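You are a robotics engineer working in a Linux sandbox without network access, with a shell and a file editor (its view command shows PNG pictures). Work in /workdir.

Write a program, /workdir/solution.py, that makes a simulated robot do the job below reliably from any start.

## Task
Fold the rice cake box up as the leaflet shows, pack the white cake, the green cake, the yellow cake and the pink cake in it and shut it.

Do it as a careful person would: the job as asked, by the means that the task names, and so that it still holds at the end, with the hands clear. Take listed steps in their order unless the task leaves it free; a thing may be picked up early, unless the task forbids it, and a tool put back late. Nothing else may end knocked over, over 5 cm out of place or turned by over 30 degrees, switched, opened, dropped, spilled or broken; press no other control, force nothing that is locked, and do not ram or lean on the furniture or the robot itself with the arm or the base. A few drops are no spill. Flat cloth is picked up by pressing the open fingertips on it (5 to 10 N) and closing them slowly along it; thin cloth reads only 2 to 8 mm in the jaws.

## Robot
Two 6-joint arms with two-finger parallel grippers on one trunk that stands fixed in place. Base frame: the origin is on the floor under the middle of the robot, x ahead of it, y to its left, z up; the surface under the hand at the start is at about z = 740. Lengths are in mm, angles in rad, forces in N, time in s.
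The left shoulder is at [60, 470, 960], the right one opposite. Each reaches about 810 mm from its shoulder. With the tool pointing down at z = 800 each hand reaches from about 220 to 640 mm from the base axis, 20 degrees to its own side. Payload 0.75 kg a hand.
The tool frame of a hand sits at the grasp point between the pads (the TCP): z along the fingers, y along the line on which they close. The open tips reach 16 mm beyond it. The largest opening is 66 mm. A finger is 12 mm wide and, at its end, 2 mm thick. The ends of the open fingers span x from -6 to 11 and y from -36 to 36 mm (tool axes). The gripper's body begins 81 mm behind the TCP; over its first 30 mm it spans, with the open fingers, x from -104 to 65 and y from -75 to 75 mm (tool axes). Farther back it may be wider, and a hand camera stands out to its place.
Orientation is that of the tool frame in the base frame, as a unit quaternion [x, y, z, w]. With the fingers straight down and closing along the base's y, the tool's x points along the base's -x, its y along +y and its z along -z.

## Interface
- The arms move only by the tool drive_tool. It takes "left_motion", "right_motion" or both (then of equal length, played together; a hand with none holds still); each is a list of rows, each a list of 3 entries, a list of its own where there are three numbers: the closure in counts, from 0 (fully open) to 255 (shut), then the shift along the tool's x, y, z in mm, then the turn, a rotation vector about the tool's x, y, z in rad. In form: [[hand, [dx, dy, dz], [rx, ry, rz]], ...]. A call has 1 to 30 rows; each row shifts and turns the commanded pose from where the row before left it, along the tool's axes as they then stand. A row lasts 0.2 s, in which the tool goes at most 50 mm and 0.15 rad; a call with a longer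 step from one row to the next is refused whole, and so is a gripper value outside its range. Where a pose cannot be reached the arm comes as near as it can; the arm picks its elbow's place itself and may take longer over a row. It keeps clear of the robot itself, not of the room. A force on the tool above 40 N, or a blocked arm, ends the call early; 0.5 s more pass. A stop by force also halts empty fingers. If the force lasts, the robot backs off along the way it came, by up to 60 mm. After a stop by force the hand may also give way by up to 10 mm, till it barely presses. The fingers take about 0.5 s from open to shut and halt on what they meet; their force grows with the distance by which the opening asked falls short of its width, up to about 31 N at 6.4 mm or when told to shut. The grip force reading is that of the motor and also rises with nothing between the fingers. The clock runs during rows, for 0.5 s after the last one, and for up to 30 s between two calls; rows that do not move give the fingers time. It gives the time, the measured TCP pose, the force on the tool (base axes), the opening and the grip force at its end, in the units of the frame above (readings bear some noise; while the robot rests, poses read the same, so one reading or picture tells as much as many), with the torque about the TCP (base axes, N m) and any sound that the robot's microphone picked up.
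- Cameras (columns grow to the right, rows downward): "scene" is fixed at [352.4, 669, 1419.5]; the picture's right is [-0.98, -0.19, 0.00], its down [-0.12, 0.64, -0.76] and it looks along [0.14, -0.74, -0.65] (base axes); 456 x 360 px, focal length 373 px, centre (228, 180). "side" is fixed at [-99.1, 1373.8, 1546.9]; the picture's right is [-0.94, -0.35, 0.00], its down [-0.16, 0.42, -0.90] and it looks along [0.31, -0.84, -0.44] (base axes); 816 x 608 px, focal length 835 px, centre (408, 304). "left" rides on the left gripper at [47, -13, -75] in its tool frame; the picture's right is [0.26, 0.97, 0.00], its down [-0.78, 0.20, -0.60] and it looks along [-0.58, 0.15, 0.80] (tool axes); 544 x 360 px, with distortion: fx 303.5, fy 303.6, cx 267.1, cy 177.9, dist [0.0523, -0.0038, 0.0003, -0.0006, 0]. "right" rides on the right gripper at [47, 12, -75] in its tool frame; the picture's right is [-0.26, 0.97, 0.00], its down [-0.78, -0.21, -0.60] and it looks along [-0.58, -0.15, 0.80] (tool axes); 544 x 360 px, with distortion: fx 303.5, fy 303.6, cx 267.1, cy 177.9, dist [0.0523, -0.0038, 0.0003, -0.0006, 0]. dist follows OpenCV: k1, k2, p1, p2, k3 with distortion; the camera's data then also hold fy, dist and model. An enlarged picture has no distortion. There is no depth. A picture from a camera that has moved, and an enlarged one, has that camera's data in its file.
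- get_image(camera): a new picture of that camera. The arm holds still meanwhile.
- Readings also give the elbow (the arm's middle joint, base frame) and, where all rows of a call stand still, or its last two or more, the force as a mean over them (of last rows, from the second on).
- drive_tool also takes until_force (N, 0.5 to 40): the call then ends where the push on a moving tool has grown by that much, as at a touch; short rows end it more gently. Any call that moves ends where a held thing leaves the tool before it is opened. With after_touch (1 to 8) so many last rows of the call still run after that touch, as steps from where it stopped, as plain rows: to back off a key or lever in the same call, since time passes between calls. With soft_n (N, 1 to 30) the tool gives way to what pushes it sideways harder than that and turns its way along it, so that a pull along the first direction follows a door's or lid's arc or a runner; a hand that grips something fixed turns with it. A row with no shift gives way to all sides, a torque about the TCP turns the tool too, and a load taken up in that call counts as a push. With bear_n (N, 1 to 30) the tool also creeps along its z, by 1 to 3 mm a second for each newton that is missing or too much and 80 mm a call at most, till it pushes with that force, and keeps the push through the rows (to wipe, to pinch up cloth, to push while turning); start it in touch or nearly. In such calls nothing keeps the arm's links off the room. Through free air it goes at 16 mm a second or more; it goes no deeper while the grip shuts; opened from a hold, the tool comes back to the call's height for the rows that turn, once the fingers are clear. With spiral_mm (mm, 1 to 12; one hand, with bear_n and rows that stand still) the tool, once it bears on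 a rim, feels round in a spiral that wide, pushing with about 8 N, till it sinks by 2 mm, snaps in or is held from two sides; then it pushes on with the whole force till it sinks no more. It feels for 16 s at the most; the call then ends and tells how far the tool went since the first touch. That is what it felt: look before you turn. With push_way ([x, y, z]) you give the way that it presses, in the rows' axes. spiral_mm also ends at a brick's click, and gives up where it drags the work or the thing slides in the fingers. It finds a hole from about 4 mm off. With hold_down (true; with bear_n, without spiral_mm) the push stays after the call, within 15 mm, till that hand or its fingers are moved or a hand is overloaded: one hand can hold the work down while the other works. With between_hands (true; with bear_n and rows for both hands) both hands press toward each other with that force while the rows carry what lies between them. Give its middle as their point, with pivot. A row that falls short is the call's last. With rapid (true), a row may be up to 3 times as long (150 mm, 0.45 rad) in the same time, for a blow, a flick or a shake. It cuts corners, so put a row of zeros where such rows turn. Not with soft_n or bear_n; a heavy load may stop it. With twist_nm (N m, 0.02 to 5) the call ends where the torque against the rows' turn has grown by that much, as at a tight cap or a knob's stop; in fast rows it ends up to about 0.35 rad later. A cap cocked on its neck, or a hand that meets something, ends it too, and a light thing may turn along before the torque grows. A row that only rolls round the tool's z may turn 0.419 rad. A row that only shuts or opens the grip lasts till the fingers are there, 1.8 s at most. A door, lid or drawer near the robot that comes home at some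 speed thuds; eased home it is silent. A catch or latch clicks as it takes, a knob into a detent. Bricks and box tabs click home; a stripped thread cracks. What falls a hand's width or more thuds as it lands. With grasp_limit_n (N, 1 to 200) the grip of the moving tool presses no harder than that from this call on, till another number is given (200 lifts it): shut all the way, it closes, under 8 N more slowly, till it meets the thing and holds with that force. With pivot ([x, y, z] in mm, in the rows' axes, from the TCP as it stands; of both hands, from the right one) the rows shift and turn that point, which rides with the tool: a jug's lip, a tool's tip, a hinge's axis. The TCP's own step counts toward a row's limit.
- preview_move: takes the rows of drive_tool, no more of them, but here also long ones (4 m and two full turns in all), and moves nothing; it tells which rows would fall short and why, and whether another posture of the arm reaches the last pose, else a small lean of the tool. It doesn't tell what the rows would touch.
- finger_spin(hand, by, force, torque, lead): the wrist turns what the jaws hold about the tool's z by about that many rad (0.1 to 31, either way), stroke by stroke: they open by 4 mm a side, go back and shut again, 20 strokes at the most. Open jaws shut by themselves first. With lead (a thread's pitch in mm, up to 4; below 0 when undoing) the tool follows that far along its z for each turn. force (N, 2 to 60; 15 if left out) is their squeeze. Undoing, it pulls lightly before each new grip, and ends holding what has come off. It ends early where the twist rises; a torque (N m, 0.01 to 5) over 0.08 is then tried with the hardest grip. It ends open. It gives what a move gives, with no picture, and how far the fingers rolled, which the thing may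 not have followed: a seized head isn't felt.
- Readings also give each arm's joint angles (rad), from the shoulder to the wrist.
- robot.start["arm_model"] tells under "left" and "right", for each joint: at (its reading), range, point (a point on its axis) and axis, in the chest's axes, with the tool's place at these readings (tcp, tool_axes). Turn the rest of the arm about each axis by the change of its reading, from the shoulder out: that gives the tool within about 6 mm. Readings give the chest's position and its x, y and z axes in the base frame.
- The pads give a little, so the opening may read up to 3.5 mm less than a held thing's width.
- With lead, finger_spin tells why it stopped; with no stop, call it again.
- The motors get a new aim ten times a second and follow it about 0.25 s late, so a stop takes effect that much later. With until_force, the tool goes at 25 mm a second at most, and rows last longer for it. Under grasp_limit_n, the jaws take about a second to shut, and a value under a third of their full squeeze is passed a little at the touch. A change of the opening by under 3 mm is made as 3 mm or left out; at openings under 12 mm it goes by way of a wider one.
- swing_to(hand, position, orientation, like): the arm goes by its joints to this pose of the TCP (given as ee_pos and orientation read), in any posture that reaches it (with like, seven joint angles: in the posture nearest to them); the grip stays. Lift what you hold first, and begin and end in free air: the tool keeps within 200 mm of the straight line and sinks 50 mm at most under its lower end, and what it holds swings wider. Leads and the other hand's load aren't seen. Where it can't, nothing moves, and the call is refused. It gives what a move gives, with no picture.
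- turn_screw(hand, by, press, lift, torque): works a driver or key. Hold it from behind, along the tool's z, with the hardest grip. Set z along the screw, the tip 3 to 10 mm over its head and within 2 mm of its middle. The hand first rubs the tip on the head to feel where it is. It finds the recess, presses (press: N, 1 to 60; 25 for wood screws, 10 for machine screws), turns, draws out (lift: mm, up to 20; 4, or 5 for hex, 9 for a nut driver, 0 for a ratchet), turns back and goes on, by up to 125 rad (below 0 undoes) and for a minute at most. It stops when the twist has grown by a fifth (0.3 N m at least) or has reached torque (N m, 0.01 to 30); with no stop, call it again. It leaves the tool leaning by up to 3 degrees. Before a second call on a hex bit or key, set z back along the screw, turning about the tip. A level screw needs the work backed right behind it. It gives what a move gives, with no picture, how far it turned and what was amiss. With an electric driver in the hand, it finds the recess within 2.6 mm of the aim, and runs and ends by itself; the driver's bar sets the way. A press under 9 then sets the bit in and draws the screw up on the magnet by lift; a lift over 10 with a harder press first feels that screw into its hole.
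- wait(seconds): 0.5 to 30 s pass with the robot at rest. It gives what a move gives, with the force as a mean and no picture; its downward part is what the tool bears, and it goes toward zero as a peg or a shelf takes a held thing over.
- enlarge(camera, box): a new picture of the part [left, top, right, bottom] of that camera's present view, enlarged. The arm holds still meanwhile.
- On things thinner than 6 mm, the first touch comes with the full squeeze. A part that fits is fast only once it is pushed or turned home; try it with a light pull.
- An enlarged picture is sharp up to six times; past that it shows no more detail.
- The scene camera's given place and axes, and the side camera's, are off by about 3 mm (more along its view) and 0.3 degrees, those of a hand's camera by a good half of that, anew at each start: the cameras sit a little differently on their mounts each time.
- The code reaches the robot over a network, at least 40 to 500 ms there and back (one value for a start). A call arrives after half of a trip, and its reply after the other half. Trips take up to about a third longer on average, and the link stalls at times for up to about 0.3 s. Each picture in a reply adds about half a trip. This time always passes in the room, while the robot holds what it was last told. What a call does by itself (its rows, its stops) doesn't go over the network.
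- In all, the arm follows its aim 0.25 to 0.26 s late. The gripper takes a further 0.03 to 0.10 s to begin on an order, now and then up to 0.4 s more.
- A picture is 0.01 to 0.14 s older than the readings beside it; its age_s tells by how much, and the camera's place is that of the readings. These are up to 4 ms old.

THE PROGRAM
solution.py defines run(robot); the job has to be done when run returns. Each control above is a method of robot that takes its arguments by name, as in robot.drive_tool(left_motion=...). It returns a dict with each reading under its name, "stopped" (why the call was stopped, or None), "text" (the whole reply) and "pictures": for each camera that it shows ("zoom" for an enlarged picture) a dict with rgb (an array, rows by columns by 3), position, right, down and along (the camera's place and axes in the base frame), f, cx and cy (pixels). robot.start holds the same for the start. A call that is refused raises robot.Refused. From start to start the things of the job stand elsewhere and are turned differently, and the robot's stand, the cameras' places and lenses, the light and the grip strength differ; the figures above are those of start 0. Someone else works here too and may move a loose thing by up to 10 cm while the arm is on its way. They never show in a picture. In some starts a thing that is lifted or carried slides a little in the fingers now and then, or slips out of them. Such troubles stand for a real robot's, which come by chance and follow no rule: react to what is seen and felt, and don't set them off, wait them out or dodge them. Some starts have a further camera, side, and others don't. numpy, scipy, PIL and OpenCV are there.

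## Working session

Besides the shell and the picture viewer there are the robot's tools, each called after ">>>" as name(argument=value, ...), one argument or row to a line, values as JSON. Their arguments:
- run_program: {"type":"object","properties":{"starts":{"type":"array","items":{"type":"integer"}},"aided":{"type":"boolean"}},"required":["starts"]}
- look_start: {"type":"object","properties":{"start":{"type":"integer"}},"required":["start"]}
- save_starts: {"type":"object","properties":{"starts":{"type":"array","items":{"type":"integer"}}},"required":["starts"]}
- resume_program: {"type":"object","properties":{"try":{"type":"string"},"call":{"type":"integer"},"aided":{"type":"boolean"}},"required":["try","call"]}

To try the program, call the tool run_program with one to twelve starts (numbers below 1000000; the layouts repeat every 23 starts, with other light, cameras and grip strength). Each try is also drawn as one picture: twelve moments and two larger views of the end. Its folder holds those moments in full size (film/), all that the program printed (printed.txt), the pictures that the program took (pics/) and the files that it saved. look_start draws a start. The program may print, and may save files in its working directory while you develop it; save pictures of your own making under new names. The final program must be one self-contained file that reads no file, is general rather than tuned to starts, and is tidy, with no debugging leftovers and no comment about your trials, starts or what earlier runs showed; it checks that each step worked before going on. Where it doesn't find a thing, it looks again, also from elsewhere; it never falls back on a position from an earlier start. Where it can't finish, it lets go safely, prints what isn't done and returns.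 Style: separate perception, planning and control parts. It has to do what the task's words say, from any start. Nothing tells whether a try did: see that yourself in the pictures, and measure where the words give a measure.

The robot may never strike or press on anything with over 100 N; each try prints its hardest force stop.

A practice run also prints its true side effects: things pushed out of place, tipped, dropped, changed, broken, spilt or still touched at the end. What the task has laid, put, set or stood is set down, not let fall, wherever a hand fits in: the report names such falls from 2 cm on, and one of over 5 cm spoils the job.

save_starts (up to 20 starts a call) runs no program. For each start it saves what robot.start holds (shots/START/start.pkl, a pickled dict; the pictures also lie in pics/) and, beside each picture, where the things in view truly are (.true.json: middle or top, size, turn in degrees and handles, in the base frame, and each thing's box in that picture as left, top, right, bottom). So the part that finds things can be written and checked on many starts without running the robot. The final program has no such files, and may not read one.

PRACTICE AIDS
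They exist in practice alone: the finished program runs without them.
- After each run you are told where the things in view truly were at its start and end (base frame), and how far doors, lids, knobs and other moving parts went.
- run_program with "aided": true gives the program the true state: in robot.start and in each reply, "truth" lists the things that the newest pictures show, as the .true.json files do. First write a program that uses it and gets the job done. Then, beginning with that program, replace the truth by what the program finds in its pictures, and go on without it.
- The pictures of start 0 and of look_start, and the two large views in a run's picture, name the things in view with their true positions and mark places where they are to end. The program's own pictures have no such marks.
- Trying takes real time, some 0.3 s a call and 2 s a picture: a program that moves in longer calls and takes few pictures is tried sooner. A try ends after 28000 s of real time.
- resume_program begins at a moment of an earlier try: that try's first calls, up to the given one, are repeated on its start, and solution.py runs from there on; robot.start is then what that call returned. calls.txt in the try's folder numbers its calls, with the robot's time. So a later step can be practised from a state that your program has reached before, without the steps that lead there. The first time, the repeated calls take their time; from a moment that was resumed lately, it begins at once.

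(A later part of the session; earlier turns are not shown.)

View /tmp/m.png

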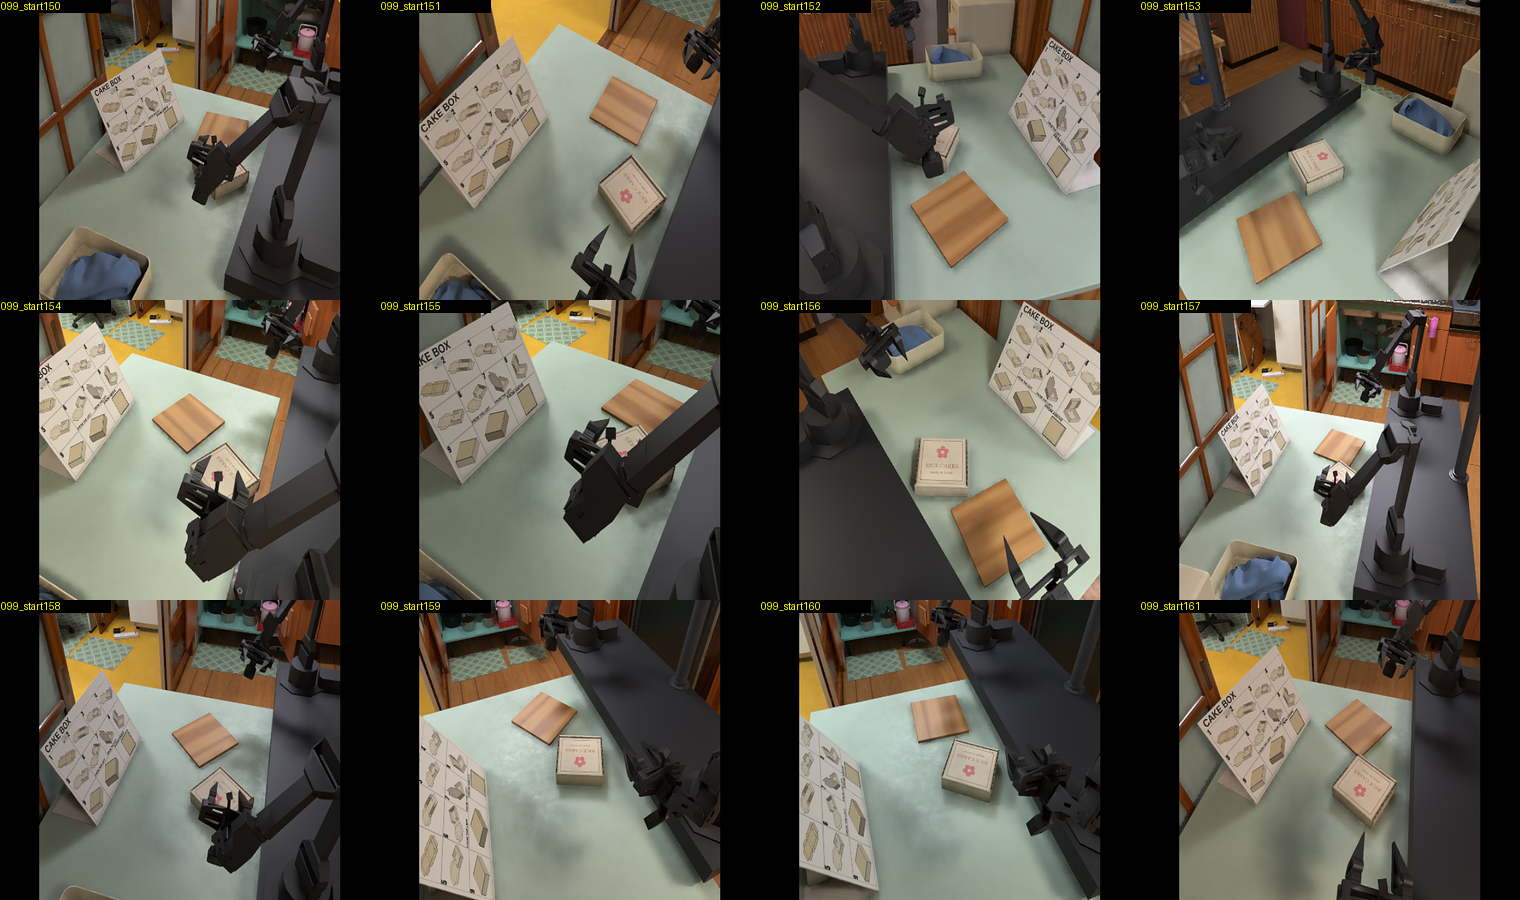

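```bash
cd /workdir; python3 dev/ends2.py 099; cat dev/ends2.py | head -20
```

```text
import sys,glob,os
from PIL import Image, ImageDraw
fs=sorted(glob.glob(f'/workdir/runs/{sys.argv[1]}_start*'))
W=Image.new('RGB',(6*260,((len(fs)+2)//3)*220))
for i,d in enumerate(fs):
  for j,c in enumerate(('left','right')):
    f=max(glob.glob(d+f'/pics/*_{c}.png'),key=lambda p:int(os.path.basename(p).split('_')[0]))
    m=Image.open(f).convert('RGB').crop((170,95,370,265)).resize((260,220),Image.LANCZOS);dr=ImageDraw.Draw(m);dr.rectangle([0,0,110,12],fill='black');dr.text((1,0),os.path.basename(d)+c[0],fill='yellow')
    W.paste(m,(((i%3)*2+j)*260,(i//3)*220))
W.save('/tmp/m.png')
```

View /tmp/m.png

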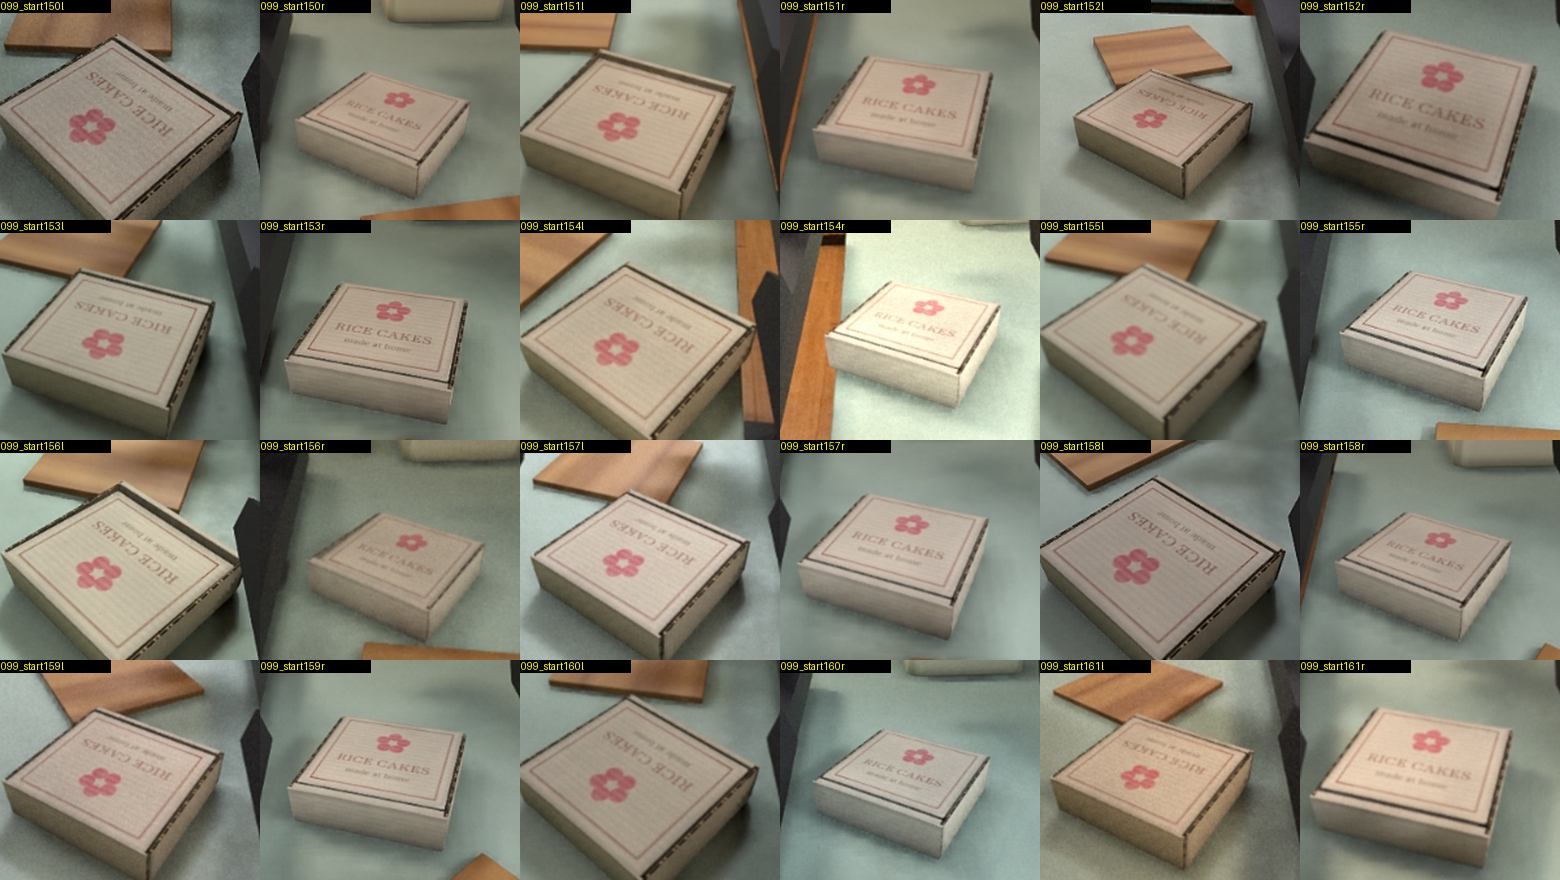

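```bash
cd /workdir; for d in runs/099_*; do echo $d $(ls $d/pics | grep -E "_scene.png" | tr '\n' ' ') ; done; ls runs/099_start156/pics | tail -5; for d in runs/098_*; do echo $d $(ls $d/pics | grep -E "_scene.png" | tr '\n' ' ') ; done; cmp solution.py runs/099_start150/solution.py && echo same
```

```text
runs/099_start150 000_scene.png
runs/099_start151 000_scene.png
runs/099_start152 000_scene.png
runs/099_start153 000_scene.png
runs/099_start154 000_scene.png 720_scene.png 755_scene.png
runs/099_start155 000_scene.png 849_scene.png
runs/099_start156 000_scene.png
runs/099_start157 000_scene.png
runs/099_start158 000_scene.png
runs/099_start159 000_scene.png
runs/099_start160 000_scene.png
runs/099_start161 000_scene.png
993_left.png
994_right.json
994_right.png
995_zoom.json
995_zoom.png
runs/098_start137 000_scene.png 894_scene.png
runs/098_start138 000_scene.png
runs/098_start139 000_scene.png
runs/098_start140 000_scene.png
runs/098_start141 000_scene.png 819_scene.png
runs/098_start142 000_scene.png
runs/098_start143 000_scene.png 724_scene.png
runs/098_start144 000_scene.png 841_scene.png
runs/098_start146 000_scene.png
runs/098_start147 000_scene.png
runs/098_start148 000_scene.png
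runs/098_start149 000_scene.png 788_scene.png 820_scene.png 864_scene.png 902_scene.png 940_scene.png
same
```

```bash
cd /workdir; python3 - <<'E'
import glob,os,cv2,numpy as np
rows=[]
for d,n in (('154',720),('154',755),('155',849)):
    fs=sorted(glob.glob(f'runs/099_start{d}/pics/*.png'),key=lambda p:int(os.path.basename(p).split('_')[0]))
    num=lambda p:int(os.path.basename(p).split('_')[0])
    sel=[f for f in fs if n-32<=num(f)<=n+14 and ('right' in f or 'left' in f)]
    print(d,[os.path.basename(f)[:-4] for f in sel])
    before=[f for f in sel if num(f)<n];pick=before[-8:]
    ims=[]
    for f in pick:
        im=cv2.resize(cv2.imread(f),(400,265));cv2.putText(im,d+' '+os.path.basename(f)[:-4],(4,16),0,.55,(0,255,255),2);ims.append(im)
    rows+= [np.hstack(ims[:4]),np.hstack(ims[4:])]
cv2.imwrite('/tmp/m.png',np.vstack(rows))
E
grep -n "19:\|^8[6-9][0-9] " runs/098_start137/log.txt | cut -c1-150 | head -20
```

```text
154 ['689_left', '690_right', '693_left', '695_right', '699_right', '703_right', '713_left', '714_right', '716_right', '718_right', '719_left', '724_right', '727_right', '732_right']
154 ['724_right', '727_right', '732_right', '737_right', '748_left', '749_right', '751_right', '753_right', '754_left', '760_right', '763_right', '768_right']
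155 ['817_right', '818_left', '820_right', '822_left', '823_right', '827_right', '830_right', '840_left', '841_right', '842_left', '843_right', '845_right', '847_right', '848_left', '853_right', '856_right', '861_right']
297:862 gripped r A/B [-0.8 24.7 12.2] [-0.8 -25.7 12.2] gap 50.4 F [-1.1 -1.5 2.8] q [36, 42, 90, 23, 74, -147] 1.8
298:866 look lr 198/306 [318 110 79] err[-3.0 4.0 1.0]
299:873 look lr 230/321 [321 109 79] err[-2.0 4.0 -0.0]
300:875 cake yellow 2 40 360 137 y-12 f3 s0.94 err -2 5 0 y0 t0
301:875 ===== 21 packing the pink cake t=1403 cpu=121
302:877 look lr 236/324 [320 109 79] err[-3.0 4.0 -0.0] beL=83(86)
303:880 cake pink 1 140 330 -78 y0 f12 s0.94 err -2 2 0 y1 t0
304:883 cake pink 1 40 331 -76 y0 f12 s0.88 err -1 4 0 y1 t0
305:886 gripped r A/B [24.1 2.3 12.9] [-23.7 2.2 12.8] gap 47.8 F [-0.1 -0.3 2.4] q [50, 33, 103, 23, 32, -63] 4.1
306:890 look lr 236/282 [321 109 79] err[-2.0 4.0 0.0] beL=83(86) beR=83(85)
307:897 look lr 248/334 [320 109 79] err[-3.0 4.0 -0.0] Fl=66(68) beL=83(86)
308:899 cake pink 2 40 349 73 y-9 f3 s0.81 err -3 3 0 y1 t0
309:899 ===== 22 shutting the lid t=1437 cpu=122
310:899 route [320 109 79] -> [334 165 55] 5 1s
311:899 reach Slide m=22 l-1+1
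```

View /tmp/m.png

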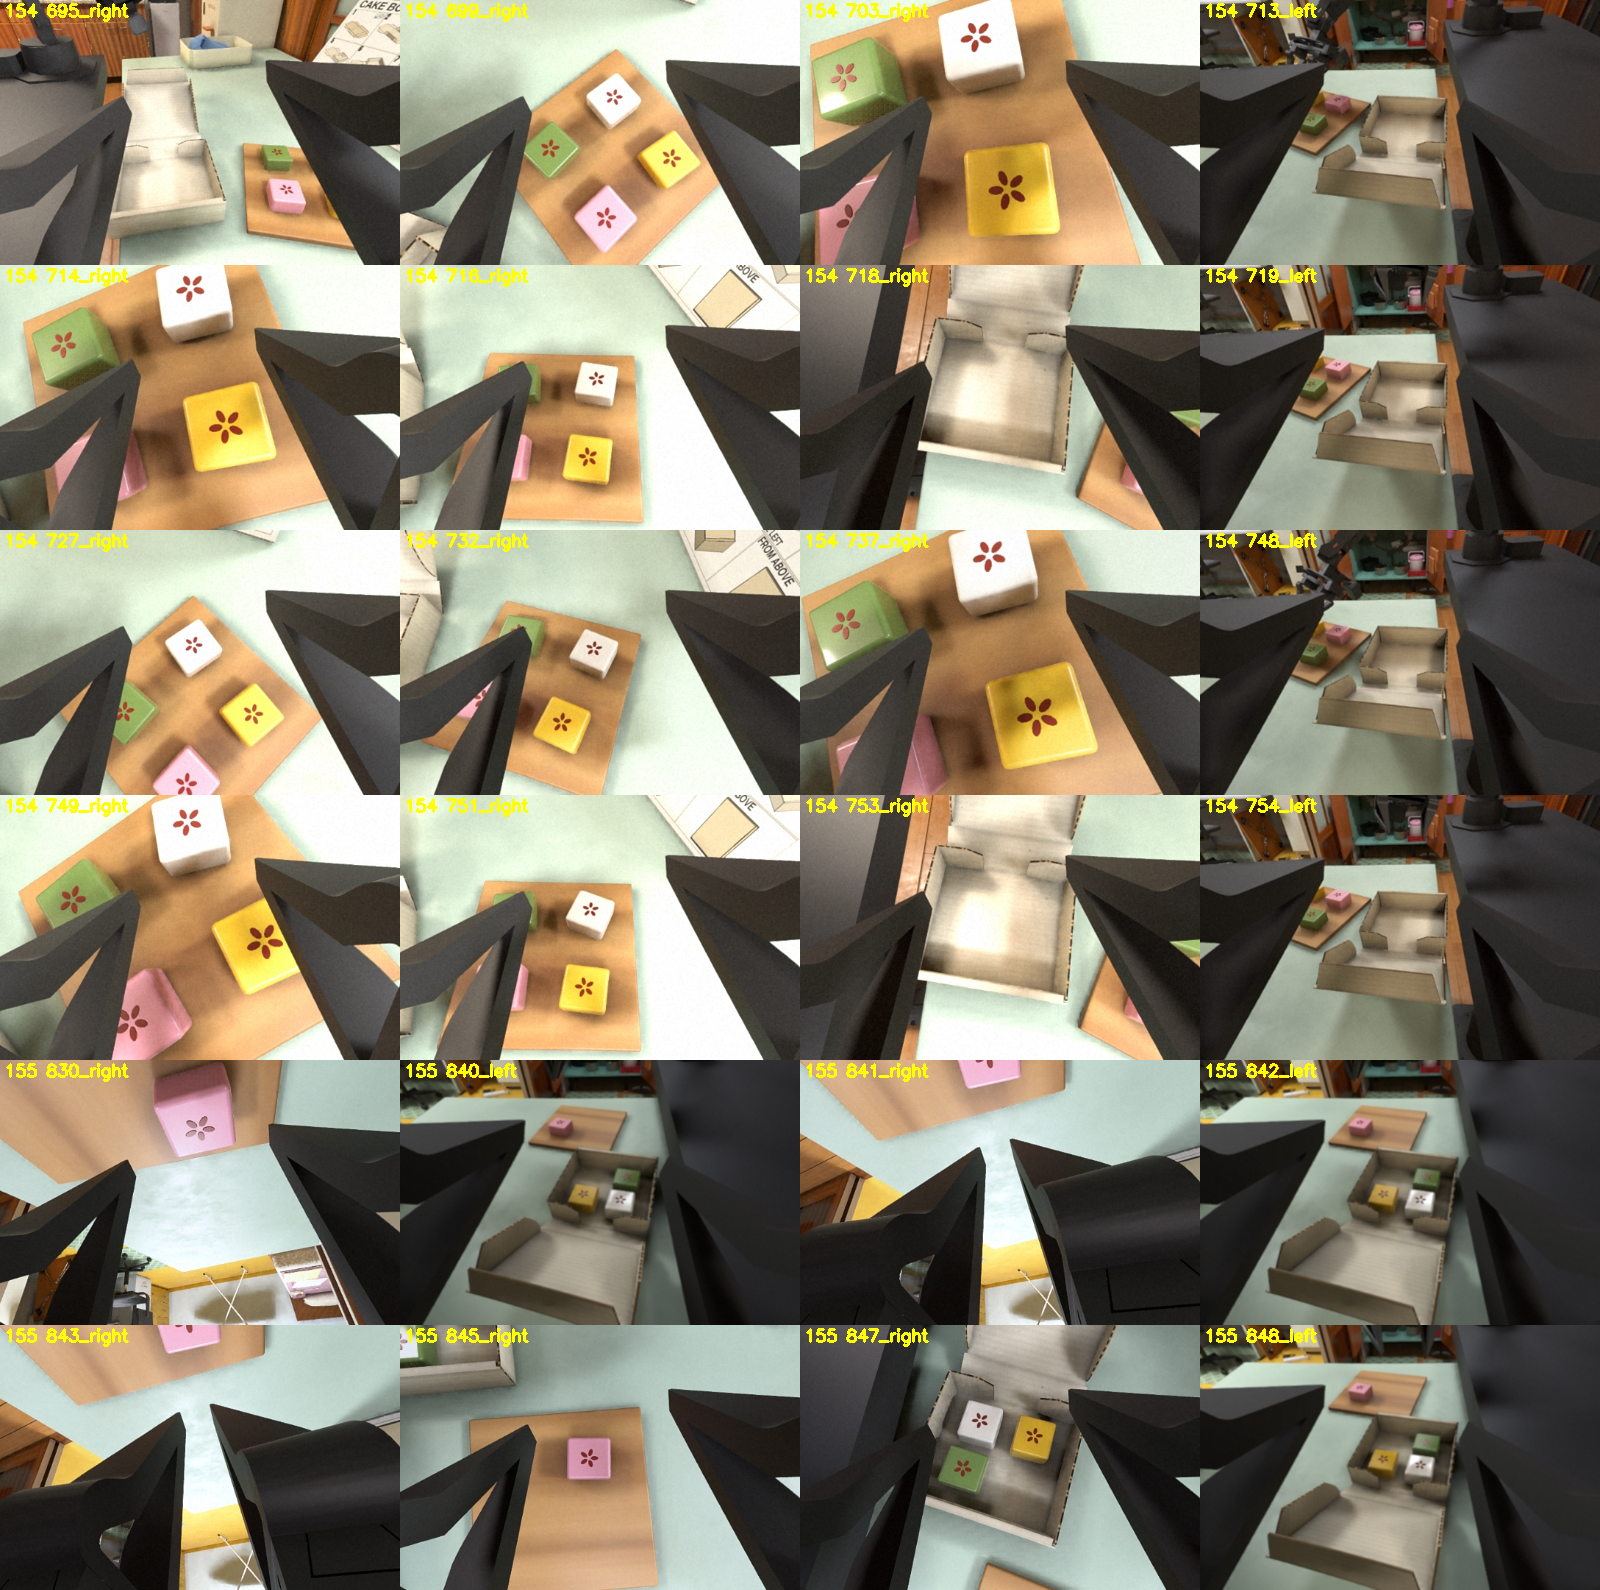

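```bash
cd /workdir && cmp solution.py dev/solution_099.py && echo "identical to the tested file" && python3 -c "import ast;ast.parse(open('solution.py').read());print('parses')" && wc -l solution.py && grep -nE "open\(|pickle|json|truth|imwrite|\.save\(" solution.py; grep -n "^import\|^from\|^def run" solution.py
```

```text
identical to the tested file
parses
2600 solution.py
8:import itertools
9:import re
10:from collections import namedtuple
11:from contextlib import contextmanager, suppress
12:from functools import partial
14:import cv2
15:import numpy as np
16:from scipy import ndimage
17:from scipy.spatial import cKDTree
18:from scipy.spatial.transform import Rotation
2591:def run(robot):
```

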